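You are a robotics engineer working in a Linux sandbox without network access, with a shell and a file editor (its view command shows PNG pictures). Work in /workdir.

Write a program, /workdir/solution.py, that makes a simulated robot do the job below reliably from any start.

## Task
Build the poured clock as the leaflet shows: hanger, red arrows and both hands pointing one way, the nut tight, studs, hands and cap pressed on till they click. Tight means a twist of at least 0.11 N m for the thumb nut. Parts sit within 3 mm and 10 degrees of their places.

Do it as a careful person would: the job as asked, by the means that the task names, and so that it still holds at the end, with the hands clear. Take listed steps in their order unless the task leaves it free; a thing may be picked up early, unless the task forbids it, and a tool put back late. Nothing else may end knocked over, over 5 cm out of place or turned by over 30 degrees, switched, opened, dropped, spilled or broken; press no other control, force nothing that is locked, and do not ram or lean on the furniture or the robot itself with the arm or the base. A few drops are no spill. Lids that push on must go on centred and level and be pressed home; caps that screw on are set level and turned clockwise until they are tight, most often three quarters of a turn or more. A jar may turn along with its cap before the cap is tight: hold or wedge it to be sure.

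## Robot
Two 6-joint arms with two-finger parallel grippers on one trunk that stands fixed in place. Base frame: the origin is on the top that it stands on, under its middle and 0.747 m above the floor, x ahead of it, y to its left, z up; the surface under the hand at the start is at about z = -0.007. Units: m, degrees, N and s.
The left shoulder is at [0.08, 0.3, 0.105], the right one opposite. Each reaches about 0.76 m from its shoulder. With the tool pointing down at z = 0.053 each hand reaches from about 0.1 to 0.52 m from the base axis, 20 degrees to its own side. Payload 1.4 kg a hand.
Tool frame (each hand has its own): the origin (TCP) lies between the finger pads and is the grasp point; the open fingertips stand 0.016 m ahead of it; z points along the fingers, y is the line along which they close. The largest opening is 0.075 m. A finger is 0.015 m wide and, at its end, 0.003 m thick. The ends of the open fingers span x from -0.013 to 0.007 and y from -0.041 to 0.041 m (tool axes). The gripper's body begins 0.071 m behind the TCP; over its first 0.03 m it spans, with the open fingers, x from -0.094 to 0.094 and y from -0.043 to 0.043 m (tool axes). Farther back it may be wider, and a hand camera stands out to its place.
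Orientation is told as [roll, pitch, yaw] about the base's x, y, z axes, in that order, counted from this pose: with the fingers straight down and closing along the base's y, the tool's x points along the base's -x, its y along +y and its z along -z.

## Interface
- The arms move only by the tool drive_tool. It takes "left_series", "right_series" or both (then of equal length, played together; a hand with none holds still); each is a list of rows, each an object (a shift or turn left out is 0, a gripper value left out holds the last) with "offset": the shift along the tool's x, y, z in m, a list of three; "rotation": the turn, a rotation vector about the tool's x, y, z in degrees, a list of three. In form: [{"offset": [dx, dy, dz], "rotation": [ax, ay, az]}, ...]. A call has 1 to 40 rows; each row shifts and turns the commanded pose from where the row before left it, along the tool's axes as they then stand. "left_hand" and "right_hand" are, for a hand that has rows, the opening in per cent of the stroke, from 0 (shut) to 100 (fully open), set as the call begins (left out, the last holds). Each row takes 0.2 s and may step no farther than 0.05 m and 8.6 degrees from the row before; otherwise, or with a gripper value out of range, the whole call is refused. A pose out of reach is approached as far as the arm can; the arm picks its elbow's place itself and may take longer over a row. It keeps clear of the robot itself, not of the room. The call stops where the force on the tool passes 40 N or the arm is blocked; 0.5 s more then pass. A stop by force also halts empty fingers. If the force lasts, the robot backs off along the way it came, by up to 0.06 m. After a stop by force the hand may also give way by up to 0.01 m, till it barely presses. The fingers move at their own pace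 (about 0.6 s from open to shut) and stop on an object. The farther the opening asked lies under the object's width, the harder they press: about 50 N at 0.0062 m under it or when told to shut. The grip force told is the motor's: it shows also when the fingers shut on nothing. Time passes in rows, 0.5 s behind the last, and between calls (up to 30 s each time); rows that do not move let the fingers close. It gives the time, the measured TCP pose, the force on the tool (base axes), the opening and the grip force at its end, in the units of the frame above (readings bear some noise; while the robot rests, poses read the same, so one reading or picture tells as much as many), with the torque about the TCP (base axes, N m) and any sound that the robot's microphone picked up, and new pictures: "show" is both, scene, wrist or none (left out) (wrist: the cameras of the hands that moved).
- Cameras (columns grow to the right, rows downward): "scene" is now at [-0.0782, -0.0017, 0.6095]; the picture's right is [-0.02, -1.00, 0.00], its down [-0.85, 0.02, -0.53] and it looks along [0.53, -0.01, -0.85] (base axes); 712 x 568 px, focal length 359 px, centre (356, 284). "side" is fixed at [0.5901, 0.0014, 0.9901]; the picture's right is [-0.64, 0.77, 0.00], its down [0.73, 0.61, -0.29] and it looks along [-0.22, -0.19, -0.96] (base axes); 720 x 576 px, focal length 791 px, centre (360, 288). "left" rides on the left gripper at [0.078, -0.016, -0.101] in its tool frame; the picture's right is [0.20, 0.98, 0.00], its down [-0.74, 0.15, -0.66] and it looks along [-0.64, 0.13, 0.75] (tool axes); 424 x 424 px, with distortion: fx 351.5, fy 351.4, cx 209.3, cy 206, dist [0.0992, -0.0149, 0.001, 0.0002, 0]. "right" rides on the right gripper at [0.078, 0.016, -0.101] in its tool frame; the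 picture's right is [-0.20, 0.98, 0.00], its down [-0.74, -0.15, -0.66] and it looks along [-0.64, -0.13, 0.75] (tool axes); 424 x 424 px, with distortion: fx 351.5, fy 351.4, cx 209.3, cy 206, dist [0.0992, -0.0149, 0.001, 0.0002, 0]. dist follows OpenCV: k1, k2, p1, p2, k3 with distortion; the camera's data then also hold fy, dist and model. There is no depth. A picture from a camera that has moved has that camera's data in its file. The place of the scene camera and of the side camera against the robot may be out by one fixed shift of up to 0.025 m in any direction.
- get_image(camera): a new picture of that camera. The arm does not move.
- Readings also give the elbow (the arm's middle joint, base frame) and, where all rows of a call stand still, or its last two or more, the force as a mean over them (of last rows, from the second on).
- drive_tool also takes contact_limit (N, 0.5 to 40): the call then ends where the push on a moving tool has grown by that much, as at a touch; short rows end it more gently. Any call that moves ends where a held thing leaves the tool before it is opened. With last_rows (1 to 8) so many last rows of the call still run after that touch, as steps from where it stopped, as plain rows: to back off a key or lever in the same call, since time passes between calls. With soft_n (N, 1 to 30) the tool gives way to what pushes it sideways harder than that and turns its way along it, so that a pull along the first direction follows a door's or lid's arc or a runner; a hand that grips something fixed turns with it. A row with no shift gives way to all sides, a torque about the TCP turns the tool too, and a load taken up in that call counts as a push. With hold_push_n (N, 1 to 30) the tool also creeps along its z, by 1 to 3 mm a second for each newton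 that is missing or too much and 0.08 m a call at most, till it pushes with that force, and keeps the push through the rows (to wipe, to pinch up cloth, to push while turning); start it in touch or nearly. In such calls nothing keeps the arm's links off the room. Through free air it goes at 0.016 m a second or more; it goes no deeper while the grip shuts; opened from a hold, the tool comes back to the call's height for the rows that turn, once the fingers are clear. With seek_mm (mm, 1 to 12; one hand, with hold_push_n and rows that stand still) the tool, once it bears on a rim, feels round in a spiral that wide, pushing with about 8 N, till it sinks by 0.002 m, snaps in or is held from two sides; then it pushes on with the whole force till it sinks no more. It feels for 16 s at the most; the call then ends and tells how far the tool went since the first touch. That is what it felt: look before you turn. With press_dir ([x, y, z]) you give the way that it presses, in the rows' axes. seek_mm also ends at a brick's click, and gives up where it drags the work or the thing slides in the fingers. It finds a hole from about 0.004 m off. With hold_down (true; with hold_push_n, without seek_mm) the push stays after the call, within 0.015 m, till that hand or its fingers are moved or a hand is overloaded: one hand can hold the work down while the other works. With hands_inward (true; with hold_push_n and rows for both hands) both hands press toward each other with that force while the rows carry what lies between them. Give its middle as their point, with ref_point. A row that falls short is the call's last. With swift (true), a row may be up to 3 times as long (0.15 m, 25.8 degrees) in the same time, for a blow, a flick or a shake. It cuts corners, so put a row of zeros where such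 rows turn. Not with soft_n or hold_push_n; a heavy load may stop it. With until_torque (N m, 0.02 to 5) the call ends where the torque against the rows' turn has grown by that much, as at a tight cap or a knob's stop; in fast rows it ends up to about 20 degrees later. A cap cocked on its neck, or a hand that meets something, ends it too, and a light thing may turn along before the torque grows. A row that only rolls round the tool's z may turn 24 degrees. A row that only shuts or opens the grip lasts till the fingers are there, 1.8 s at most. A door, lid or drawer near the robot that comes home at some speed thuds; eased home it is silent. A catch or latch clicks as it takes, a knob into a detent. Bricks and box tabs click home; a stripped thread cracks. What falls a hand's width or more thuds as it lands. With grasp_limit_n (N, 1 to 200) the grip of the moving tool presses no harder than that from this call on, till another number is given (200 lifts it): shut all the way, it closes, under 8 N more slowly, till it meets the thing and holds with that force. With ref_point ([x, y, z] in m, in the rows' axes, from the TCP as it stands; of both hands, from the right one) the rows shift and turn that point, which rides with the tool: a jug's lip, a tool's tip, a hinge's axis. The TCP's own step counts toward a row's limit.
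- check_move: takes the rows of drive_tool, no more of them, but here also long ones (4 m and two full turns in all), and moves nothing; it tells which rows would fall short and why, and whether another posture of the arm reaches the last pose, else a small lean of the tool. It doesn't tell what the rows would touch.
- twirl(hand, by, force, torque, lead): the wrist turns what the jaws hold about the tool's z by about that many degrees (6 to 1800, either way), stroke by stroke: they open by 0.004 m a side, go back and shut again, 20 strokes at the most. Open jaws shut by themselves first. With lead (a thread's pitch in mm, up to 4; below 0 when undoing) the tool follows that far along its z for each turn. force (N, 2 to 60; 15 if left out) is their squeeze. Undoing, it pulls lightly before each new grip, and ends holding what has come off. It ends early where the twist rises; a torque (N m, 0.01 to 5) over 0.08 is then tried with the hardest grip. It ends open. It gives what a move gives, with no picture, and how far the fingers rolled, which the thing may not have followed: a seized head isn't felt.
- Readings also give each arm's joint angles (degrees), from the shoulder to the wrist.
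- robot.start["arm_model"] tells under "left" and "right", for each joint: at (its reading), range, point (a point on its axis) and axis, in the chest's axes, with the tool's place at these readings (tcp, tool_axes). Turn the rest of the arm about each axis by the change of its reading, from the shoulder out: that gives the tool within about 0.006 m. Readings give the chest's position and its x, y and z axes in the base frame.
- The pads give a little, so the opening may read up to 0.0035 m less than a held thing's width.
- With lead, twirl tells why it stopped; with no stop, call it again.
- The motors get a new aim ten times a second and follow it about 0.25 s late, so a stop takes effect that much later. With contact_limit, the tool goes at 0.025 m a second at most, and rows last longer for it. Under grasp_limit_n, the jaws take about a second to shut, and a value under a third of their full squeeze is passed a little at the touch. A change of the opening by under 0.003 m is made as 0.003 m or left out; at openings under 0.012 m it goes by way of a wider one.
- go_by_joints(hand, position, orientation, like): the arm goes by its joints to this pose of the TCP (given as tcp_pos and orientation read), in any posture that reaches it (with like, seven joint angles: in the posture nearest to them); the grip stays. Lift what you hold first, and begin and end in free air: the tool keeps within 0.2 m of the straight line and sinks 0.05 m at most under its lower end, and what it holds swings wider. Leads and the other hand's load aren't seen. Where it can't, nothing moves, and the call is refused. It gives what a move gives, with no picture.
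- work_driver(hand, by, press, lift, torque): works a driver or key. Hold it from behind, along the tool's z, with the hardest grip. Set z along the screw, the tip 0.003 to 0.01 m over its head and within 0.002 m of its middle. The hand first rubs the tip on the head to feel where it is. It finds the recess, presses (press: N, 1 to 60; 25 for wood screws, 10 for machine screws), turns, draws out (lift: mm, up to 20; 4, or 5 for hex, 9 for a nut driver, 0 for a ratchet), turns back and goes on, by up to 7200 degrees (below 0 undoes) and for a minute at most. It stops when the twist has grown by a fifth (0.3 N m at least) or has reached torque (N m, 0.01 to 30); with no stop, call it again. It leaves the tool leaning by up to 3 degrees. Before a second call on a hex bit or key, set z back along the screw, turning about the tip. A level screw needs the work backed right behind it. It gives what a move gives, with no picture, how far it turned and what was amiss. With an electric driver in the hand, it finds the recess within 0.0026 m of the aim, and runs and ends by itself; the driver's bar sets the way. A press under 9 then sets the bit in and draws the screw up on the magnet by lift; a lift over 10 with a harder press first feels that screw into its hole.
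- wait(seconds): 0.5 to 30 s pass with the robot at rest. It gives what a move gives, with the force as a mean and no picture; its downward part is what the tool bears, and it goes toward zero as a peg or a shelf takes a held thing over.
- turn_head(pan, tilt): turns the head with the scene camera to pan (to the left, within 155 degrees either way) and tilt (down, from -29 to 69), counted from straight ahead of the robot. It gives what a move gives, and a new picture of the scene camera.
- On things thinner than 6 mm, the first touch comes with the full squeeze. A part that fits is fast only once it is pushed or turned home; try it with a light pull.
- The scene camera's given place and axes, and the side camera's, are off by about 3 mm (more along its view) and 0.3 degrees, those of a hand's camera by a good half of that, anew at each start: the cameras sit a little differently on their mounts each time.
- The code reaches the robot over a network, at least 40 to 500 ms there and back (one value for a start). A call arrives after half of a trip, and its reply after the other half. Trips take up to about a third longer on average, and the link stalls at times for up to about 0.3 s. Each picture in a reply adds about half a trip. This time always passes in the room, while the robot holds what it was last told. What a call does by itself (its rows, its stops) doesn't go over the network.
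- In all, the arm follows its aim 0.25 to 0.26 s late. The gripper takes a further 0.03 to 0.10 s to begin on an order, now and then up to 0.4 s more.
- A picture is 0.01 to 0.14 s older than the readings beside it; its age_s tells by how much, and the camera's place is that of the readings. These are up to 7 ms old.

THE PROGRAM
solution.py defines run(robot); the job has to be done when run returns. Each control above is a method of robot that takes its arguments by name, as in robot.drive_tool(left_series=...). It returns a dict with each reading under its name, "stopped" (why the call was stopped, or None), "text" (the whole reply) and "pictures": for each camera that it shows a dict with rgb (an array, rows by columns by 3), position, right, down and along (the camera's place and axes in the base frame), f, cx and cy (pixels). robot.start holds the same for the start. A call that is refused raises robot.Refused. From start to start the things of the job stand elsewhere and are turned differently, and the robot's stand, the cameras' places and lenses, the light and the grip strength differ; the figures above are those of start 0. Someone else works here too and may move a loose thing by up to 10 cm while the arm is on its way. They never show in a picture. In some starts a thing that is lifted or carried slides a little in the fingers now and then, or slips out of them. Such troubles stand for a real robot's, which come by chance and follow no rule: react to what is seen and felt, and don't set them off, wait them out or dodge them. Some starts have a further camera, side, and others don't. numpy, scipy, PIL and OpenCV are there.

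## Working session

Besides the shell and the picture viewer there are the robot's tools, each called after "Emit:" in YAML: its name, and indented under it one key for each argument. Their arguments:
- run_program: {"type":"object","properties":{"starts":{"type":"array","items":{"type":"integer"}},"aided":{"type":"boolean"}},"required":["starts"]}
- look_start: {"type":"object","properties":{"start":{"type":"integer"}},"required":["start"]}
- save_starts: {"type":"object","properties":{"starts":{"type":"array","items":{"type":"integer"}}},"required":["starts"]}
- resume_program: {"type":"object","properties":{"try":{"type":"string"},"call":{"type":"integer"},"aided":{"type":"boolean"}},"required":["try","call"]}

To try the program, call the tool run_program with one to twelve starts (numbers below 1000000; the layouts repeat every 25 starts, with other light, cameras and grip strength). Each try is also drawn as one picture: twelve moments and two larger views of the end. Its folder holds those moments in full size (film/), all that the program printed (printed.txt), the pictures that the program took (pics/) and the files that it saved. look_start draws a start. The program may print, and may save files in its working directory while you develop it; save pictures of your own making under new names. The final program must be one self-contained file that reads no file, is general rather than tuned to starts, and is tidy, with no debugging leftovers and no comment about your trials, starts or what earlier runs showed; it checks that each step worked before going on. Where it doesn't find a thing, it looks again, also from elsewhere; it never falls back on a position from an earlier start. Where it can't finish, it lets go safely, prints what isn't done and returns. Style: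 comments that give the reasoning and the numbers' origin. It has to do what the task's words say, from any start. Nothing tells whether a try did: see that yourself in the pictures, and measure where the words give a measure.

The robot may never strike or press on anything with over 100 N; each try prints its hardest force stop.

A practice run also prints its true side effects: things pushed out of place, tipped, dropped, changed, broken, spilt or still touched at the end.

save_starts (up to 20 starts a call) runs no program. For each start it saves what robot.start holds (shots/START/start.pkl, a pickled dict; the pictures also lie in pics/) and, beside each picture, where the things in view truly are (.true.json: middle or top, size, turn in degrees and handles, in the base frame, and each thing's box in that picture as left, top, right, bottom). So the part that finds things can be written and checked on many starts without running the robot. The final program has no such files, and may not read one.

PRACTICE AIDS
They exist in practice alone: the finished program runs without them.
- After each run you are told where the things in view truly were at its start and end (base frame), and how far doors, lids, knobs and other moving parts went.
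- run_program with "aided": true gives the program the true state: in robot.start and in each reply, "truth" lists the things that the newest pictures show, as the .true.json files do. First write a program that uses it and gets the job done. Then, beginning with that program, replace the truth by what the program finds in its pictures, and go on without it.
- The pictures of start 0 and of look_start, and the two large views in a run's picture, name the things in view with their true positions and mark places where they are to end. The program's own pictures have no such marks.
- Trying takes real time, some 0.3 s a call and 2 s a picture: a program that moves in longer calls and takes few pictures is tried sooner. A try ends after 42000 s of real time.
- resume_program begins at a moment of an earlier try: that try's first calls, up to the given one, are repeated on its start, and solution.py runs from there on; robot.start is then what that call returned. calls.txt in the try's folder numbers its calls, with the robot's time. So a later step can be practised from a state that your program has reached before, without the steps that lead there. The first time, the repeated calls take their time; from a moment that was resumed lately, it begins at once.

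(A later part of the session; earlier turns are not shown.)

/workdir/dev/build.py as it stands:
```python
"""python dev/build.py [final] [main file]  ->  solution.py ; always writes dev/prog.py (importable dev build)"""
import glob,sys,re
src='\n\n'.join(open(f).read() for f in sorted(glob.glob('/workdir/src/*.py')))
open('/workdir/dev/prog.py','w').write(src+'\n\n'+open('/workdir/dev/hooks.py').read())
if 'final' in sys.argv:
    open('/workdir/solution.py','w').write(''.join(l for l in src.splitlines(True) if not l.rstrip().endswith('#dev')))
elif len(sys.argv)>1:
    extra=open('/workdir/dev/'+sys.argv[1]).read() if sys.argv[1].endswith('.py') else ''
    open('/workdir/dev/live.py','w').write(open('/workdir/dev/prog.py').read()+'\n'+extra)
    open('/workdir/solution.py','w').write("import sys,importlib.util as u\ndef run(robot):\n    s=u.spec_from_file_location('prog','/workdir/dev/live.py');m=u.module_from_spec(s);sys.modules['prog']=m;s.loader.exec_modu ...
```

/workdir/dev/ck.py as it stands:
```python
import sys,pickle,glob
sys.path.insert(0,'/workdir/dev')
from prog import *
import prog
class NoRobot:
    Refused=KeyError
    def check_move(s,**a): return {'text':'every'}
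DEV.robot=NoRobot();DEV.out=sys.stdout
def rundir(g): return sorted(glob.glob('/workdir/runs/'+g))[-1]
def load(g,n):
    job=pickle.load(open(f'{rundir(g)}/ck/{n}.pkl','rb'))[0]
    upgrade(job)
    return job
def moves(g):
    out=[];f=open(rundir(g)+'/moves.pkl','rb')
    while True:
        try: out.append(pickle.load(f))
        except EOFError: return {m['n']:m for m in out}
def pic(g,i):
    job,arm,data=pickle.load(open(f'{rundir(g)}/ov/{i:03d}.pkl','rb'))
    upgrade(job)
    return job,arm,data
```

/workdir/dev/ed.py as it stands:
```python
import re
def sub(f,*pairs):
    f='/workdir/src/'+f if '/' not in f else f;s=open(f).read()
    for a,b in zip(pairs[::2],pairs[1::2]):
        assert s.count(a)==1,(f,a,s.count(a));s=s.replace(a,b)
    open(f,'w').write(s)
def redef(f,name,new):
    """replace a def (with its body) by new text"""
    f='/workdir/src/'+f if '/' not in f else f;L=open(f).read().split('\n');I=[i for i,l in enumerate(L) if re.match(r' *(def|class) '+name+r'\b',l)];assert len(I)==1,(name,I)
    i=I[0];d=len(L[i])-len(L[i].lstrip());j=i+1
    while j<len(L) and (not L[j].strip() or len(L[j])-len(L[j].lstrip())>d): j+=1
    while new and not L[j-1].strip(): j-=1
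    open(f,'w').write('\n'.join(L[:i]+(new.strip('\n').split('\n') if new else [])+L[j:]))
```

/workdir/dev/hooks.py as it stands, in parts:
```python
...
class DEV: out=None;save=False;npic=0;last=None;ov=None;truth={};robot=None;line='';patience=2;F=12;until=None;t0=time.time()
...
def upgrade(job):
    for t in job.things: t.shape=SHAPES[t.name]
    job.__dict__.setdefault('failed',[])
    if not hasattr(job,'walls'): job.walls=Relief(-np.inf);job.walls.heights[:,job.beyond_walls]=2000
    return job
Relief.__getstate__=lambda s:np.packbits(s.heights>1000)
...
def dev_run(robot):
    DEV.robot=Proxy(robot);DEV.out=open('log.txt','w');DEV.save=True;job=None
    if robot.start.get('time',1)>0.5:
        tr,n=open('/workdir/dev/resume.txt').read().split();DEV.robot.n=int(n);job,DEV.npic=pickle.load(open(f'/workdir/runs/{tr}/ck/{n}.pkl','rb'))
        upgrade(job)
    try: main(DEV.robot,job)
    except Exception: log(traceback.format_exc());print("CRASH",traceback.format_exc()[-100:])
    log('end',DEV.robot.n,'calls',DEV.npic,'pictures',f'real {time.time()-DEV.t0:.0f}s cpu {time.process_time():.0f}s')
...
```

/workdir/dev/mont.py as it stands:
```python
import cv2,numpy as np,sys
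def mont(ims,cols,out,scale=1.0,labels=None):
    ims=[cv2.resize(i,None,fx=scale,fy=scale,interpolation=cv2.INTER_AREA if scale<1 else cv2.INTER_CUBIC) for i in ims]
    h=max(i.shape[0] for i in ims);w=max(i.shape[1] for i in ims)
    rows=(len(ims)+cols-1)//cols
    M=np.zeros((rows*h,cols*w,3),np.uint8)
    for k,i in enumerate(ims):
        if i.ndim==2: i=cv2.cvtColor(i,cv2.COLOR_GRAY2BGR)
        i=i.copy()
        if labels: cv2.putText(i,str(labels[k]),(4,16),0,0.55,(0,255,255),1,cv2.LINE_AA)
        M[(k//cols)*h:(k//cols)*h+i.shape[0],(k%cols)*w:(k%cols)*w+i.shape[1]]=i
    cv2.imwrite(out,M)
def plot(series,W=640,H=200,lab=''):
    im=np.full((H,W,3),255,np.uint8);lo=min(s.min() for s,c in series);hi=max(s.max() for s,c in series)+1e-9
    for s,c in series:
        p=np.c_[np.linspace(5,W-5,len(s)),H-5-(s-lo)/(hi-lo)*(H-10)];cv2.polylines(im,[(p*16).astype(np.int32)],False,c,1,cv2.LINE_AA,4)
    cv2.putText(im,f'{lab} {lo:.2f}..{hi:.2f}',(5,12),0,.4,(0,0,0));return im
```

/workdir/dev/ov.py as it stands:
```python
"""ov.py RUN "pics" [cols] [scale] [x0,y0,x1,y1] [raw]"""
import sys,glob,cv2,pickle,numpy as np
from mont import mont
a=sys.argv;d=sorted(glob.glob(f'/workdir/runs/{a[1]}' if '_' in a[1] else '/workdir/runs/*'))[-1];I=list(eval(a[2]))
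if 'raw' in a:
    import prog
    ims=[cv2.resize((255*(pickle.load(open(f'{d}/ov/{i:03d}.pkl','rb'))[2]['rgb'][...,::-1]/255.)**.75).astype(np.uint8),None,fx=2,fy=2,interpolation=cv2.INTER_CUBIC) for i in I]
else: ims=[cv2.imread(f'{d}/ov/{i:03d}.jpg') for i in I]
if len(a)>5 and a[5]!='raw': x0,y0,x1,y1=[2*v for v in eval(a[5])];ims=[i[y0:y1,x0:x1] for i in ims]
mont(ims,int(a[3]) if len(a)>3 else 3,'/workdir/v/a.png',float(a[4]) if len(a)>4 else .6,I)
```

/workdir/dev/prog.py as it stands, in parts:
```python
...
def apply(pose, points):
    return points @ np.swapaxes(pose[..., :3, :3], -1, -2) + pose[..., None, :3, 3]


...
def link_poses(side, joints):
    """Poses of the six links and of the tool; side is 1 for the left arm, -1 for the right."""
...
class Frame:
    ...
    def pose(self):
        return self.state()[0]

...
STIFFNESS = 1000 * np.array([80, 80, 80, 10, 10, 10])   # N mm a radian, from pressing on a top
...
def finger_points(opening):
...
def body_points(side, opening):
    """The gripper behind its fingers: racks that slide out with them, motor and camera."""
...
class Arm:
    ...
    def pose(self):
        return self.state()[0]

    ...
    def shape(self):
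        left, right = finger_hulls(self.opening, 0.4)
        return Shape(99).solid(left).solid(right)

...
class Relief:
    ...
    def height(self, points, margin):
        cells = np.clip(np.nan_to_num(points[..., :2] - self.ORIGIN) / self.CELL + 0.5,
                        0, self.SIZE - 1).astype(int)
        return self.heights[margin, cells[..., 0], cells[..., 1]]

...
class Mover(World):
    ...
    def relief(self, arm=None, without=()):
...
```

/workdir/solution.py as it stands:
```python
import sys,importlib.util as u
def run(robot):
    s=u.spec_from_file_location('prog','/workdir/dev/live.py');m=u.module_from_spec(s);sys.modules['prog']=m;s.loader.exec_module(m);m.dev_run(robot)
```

```bash
cd /workdir/dev; cat > e.py <<'E'
from ed import *
sub('/workdir/dev/hooks.py','''    job.__dict__.setdefault('failed',[])
''','''    job.__dict__.setdefault('failed',[])
    for o in [job]+job.arms: o.robot=DEV.robot
''','''        tr,n=open(''','''        import types;sys.modules['ck']=types.SimpleNamespace(NoRobot=type('N',(),{}))
        tr,n=open(''')
E
PYTHONPATH=. python e.py; python build.py run; ./G 043_start1 "plan stud" "TROUBLE" t | grep -v -E "route|check" | cut -c1-520; echo; ./G 043_start22 "put stud" "TROUBLE" cpm stu | sed 's/F \[[^]]*\]//' | cut -c1-150
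```

```text
plan stud left lean 4 way 29 tip 0 cost 0 pick 0 4 stations
in hand [-0.4 1.5 -0.82 0.21 0.18 -0.05]
stud [154 11 28] yaw -6 tilt 0 | est [152.1 6.1 28.8] yaw -0 tilt 0.2
== held stud call 617 real 1006s [1.0 0.3 2.7] [0.9 0.2 2.6] ~ [-0.9 0.3 0.7]
c633 l 5r at [273.7 132.8 51.6] lag [15.2 -7.8 -32.1] F [-5 2 23] op 10.6 {'heard': 'snap'}
press 25 True 30
stud [270 140 34] yaw 30 tilt 0 | est [271.8 134.1 35.2] yaw 36.4 tilt 0
== put stud call 637 real 1059s
plan stud right lean 12 way 34 tip 0 cost 0.2 pick 0 3 stations
in hand [-0.31 -0.22 0.51 0.14 0.21 -0.15]
stud [233 -286 27] yaw -137 tilt 1 | est [228.9 -292.3 28.3] yaw -0.2 tilt 0.1
== held stud call 654 real 1074s [0.6 0.2 2.7] [0.6 0.5 0.3]
c677 r 5r at [298.2 56.7 47.7] lag [-1.9 -1.1 -50.2] F [-3 -4 16] op 10.7 {'heard': 'snap'}
press 20 True 12
stud [299 61 34] yaw -61 tilt 0 | est [300.8 53.4 35.5] yaw 75.2 tilt 0.1
== put stud call 681 real 1127s
plan stud right lean 24 way 3 tip 0 cost 0.5 pick 0.2 2 stations
in hand [-1.51 -0.98 -0.97 0.05 0.05 -0.11]
stud [447 -42 25] yaw 27 tilt 1 | est [443.7 -49.4 24.8] yaw 0 tilt 0.5
== held stud call 696 real 1141s [1.1 1.4 5.3] ~ [-0.8 -0.6 1.7] [-0.1 -0.0 1.4]
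c718 r 5r at [372.8 83.1 48] lag [-49.4 -39.9 -74.2] F [0 -3 16] op 10.2 {'heard': 'snap'}
press 20 True 61
stud [379 90 34] yaw 50 tilt 0 | est [381.2 82.2 35.2] yaw 24.6 tilt 0.1
== put stud call 722 real 1196s
plan stud left lean 54 way 19 tip 0 cost 5.1 pick 0.7 1 stations
in hand [-0 0.27 1.77 0.76 -0.27 0.32]
stud [347 -109 24] yaw -82 tilt 92 | est [345.5 -115.9 25.4] yaw -172.3 tilt 90.2
== held stud call 732 real 1210s [1.0 0.4 2.9] [0.9 0.3 2.6] ~ [0.4 0.7 2.8] ~ [0.7 0.8 2.8] ledge 1.5 [-0.0 -0.5 4.2] ~ [-0.9 -0.5 4.2] ~ [-0.7 0.6 4.0] ledge 0.3 [0.2 0.8 4.7] ~ [-1.1 0.3 4.4] ~ [-1.0 2.0 4.6] ledge -0.2 [-0.7 0.4 4.2] ~ [-1.0 1.1 4.5] ~ [-1.5 2.9 4.5] ledge -0.1 [0.2 0.7 4.3] ~ [-1.5 0.5 4.2] ~ [-0.9 2.9 4.4] ledge -0.1 [0.6 0.0 4.3] ~ [0.5 -0.2 4] ~ [1.0 2.1 3.8] ledge 0.5 [-1.3 -0.8 4.4] ~ [-1.6 0.1 4.6] ~ [-1.8 -0.2 4.4] ledge -0.1 [0.8 1.4 4.0] ~ [0.7 2.1 4.0] ~ [1.6 4.3 4.2] ledge 0.2 [-0.8
TROUBLE the stud does not go into its place

== put stud call 619 real 1111s
plan stud right lean 138 way 13 tip 0 cost 13.2 pick 0.8 21 stations
c620 r 22r at [360.3 -490.4 38.5] lag [-0.6 -1.4 0.3]  op 30.6 
p182:stud(53 .91 m1.7) stud(51 .90 m0.3)
c622 r 3r at [361.2 -491.1 21] lag [-1.4 -0.5 -1.6]  op 22.6 
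p183:stud(56 .89 m1) stud(58 .95 m0.4)
c624 r 2r at [361.3 -491.9 21] lag [-2 0.1 -11.7]  op 22.7
p184:stud(53 .96 m1.1) stud(54 .94 m0.3) miss [-1.1 -0.4 -10.2]
c626 r 2r at [362 -491.5 21] lag [-3.1 0.3 -14.9]  op 22.6
p185:stud(55 .89 m0.8) stud(55 .91 m0.4) miss [-1.4 -0.0 -10.1]
c628 r 2r at [361.8 -492.2 20.9] lag [-3.7 0.8 -17.7]  op 22.6
p186:stud(54 .91 m0.8) stud(55 .93 m0.4) miss [-1.4 -0.0 -10.1]
c630 r 2r at [362 -492 21.1] lag [-4.3 1.1 -20.7]  op 22.7
p187:stud(57 .91 m1) stud(57 .91 m0.3) miss [-1.5 0.1 -10.4]
c632 r 2r at [362.9 -491.3 21.2] lag [-3.9 2.6 -22.2]  op 22.7
p188:stud(52 .90 m0.8) stud(53 .89 m0.3) miss [-1.8 0.4 -10.4]
c634 r 2r at [362.2 -492 21.4] lag [-3.2 1.7 -20.6]  op 22.4
p189:stud(53 .98 m0.6) stud(53 .96 m0.4) miss [-1.6 0.4 -10.5]
c636 r 2r at [362.2 -492.1 21.4] lag [-3.5 2.1 -20.6]  op 22.4
p190:stud(52 1.00 m0.5) miss [-1.6 0.4 -10.5]
TROUBLE the right hand does not get to where it is sent
```

```bash
cd /workdir/dev; ./G 043_start1 "plan stud left lean 54" "ledge" p stu | grep -E "^p[0-9]" | cut -c1-100 | tr '\n' ' '; I=$(./G 043_start1 "plan stud left lean 54" "ledge" p stu | grep -oE "^p[0-9]+" | head -1 | tr -d p); python ov.py 043_start1 "[$I+2,$I+3,$I+5]" 3 1.3 150,130,290,270; cp ../v/a.png /tmp/a1.png; python ov.py 043_start22 "[182,184,190]" 3 0.43; cat > vs.py <<'E'
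import cv2,numpy as np
a=cv2.imread('/tmp/a1.png');b=cv2.imread('/workdir/v/a.png');w=max(a.shape[1],b.shape[1]);cv2.imwrite('/workdir/v/a.png',np.vstack([np.pad(x,((0,0),(0,w-x.shape[1]),(0,0))) for x in (a,b)]))
E
python vs.py;  ./G 043_start22 "" "surveyed" t | grep stud
```

```text
p221:stud(40 .80 m3.1) stud(37 .95 m0.8)* p222:stud(33 .88 m0.2) p223:stud(30 .90 m0.5) p224:stud(23 .91 m0.9) p225:stud(37 .97 m0.6) stud(28 .75 m2.9) stud(22 .82 m1.2) p226:stud(26 1.00 m1.9) stud(22 .73 m0.3) p227:stud(41 1.00 m2.1) stud(21 .86 m0.3) p228:stud(45 1.00 m0.3) stud!(21 .71 m0.5) [1.0 0.4 2.9] p229:stud(44 .98 m2.1) stud(21 .81 m0.5) [0.9 0.3 2.6] ~ p230:stud(44 1.00 m1.6) stud(21 .76 m0.3) [0.4 0.7 2.8] ~ p231:stud(42 .98 m0.9) stud!(21 .71 m0.3) [0.7 0.8 2.8] ledge 1.5 stud [322 -347 2] yaw 0 tilt 0 | est [331.1 -344 2.5] yaw 0 tilt 0.1
stud [360 -484 2] yaw -15 tilt 180 | est [367.5 -482.7 2.7] yaw 107.8 tilt 179.9
stud [638 -579 2] yaw 174 tilt 0 | est [644.4 -574 2.1] yaw 0 tilt 0.1
stud [571 -541 2] yaw 49 tilt 0 | est [579.6 -539.3 1.9] yaw 0 tilt 0
```

View /workdir/v/a.png

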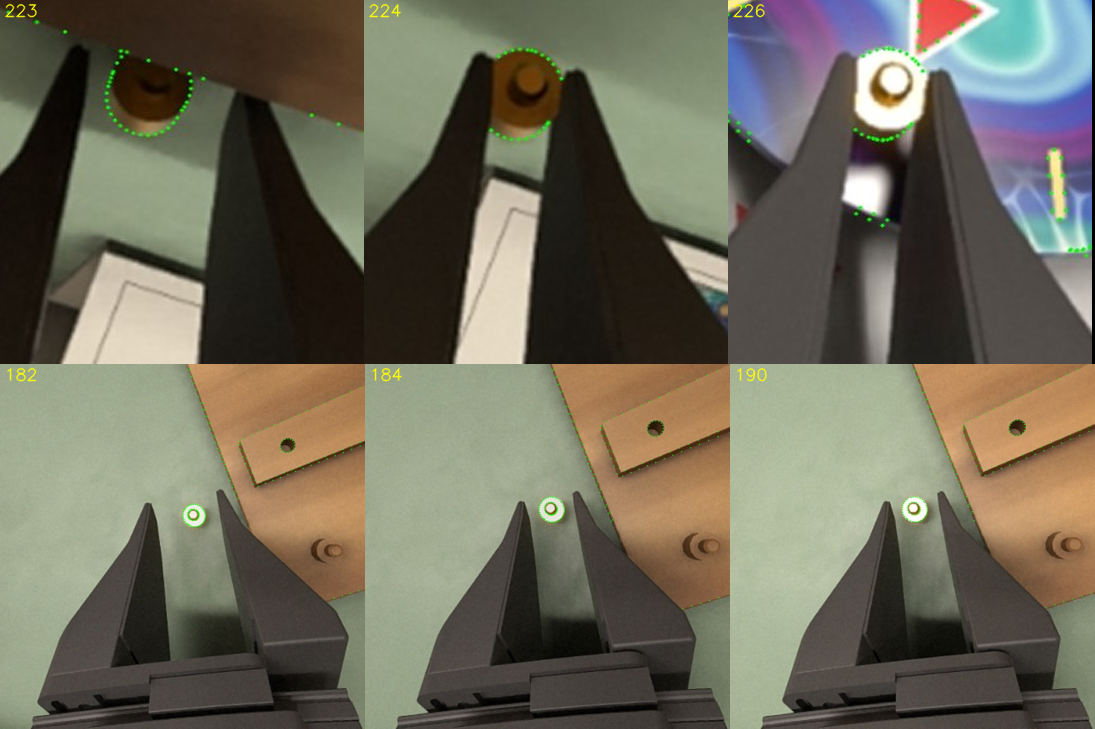

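```bash
cd /workdir/dev; cat > t1.py <<'E'
from ck import *
m=moves('043_start22');job,arm,_=pic('043_start22',190);T=arm.pose
print('table',job.table.pose[2,3],'tcp',T[:3,3],'z',T[:3,2],'y',T[:3,1])
for n in (622,624,630,634,636): print(n,m[n]['F'],m[n]['T'],((m[n]['cmd']-m[n]['q'])*STIFFNESS/1000))
L=link_poses(-1,m[636]['q']);print([l[:3,3].round() for l in L[1:]])
P=np.r_[finger_points(22.5),body_points(-1,22.5)];W=apply(T,P);rel=job.relief(arm);c=W[:,2]-rel.height(W,0)
for k in c.argsort()[:8]: print(P[k],W[k].round(),c[k].round(1),apply(inv(job.kit['board'].pose),W[k:k+1]).round())
E
python t1.py; ./G 043_start22 "TROUBLE" "" m | grep -E "plan" | cut -c1-220
```

```text
table -5.409109281467031 tcp [ 362.22 -492.13   21.42] z [ 0.44  0.52 -0.74] y [ 0.76 -0.65 -0.  ]
622 [0.7, 0.0, 0.0] [0.01, 0.03, 0.01] [-0.41  0.    0.72 -0.06 -0.01  0.1 ]
624 [-0.4, 1.0, 5.3] [-0.43, 0.48, -0.03] [-0.28  1.66  1.39 -0.31  0.06  0.1 ]
630 [-0.9, -0.7, 10.2] [-0.75, 0.89, 0.04] [-0.26  3.06  1.81 -0.45  0.21  0.02]
634 [-4.1, 0.9, 10.5] [-0.92, 0.49, -0.38] [ 0.13  3.08  1.49 -0.44  0.24  0.01]
636 [-2.3, 1.2, 9.0] [-0.91, 0.48, -0.36] [ 0.19  3.13  1.39 -0.4   0.26 -0.01]
[array([  71., -317.,  105.]), array([ 158., -446.,  318.]), array([ 276., -623.,  184.]), array([ 265., -606.,  113.]), array([ 265., -606.,  113.]), array([ 362., -492.,   28.])]
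[-4.   14.25 14.5 ] [ 378. -496.    8.] 14.4 [[-101.  -51.   13.]]
[-4.   11.25 14.5 ] [ 375. -494.    8.] 14.4 [[-104.  -50.   13.]]
[ -4.   -11.25  14.5 ] [ 358. -480.    8.] 14.5 [[-126.  -45.   13.]]
[ -4.   -14.25  14.5 ] [ 356. -478.    8.] 14.5 [[-129.  -45.   13.]]
[-7.93 14.99 10.  ] [ 374. -501.    9.] 15.1 [[-101.  -57.   14.]]
[-7.93 11.38 10.  ] [ 371. -499.    9.] 15.1 [[-105.  -56.   14.]]
[ -7.93 -11.38  10.  ] [ 354. -484.    9.] 15.1 [[-127.  -51.   14.]]
[ -7.93 -14.99  10.  ] [ 351. -482.    9.] 15.1 [[-131.  -50.   14.]]
plan stud right lean 138 way 28 tip 0 cost 13.2 pick 0.8 21 stations miss [0.1 -0.1 -6.8] miss [0.0 -0.0 -6.7] miss [-0.5 -0.3 -8.0] miss [-0.5 -0.4 -8.0] miss [-0.6 -0.3 -8.0] miss [-0.7 -0.3 -8.1] miss [-0.5 -0.4 -8.3]
plan stud right lean 138 way 15 tip 0 cost 13.6 pick 0.8 21 stations miss [-0.6 0.2 -10.0] miss [-0.9 0.7 -10.5] miss [-0.9 0.6 -10.3] miss [-1.1 1.0 -10.3] miss [-1.5 1.5 -10.0] miss [-1.5 1.6 -10.0] miss [-1.5 1.6 -9.9
```

```bash
cd /workdir; df -h . | tail -1; wc src/*.py; ls runs | tail -20; cat dev/build.py
```

```text
/dev/vda        252G  7.3G   74G   9% /
   142    733   4905 src/a_base.py
   261   1621  12840 src/b_shapes.py
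   111    506   4382 src/c_belief.py
   272   1939  15386 src/d_vision.py
   230   1541  12658 src/e_arm.py
   195   1238  10806 src/f_world.py
   210   1330  11270 src/g_motion.py
   210   1251  11408 src/h_search.py
   248   1796  14182 src/i_planning.py
   343   2190  18185 src/j_handling.py
   127    538   5542 src/k_job.py
  2349  14683 121564 total
036_start16
036_start2
036_start6
036_start8
037_start2
038_start19
039_start19
040_start1
040_start12
040_start22
040_start6
041_start1
041_start13
041_start19
041_start22
042_start19
043_start1
043_start13
043_start18
043_start22
"""python dev/build.py [final] [main file]  ->  solution.py ; always writes dev/prog.py (importable dev build)"""
import glob,sys,re
src='\n\n'.join(open(f).read() for f in sorted(glob.glob('/workdir/src/*.py')))
open('/workdir/dev/prog.py','w').write(src+'\n\n'+open('/workdir/dev/hooks.py').read())
if 'final' in sys.argv:
    open('/workdir/solution.py','w').write(''.join(l for l in src.splitlines(True) if not l.rstrip().endswith('#dev')))
elif len(sys.argv)>1:
    extra=open('/workdir/dev/'+sys.argv[1]).read() if sys.argv[1].endswith('.py') else ''
    open('/workdir/dev/live.py','w').write(open('/workdir/dev/prog.py').read()+'\n'+extra)
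    open('/workdir/solution.py','w').write("import sys,importlib.util as u\ndef run(robot):\n    s=u.spec_from_file_location('prog','/workdir/dev/live.py');m=u.module_from_spec(s);sys.modules['prog']=m;s.loader.exec_module(m);m.dev_run(robot)\n")
```

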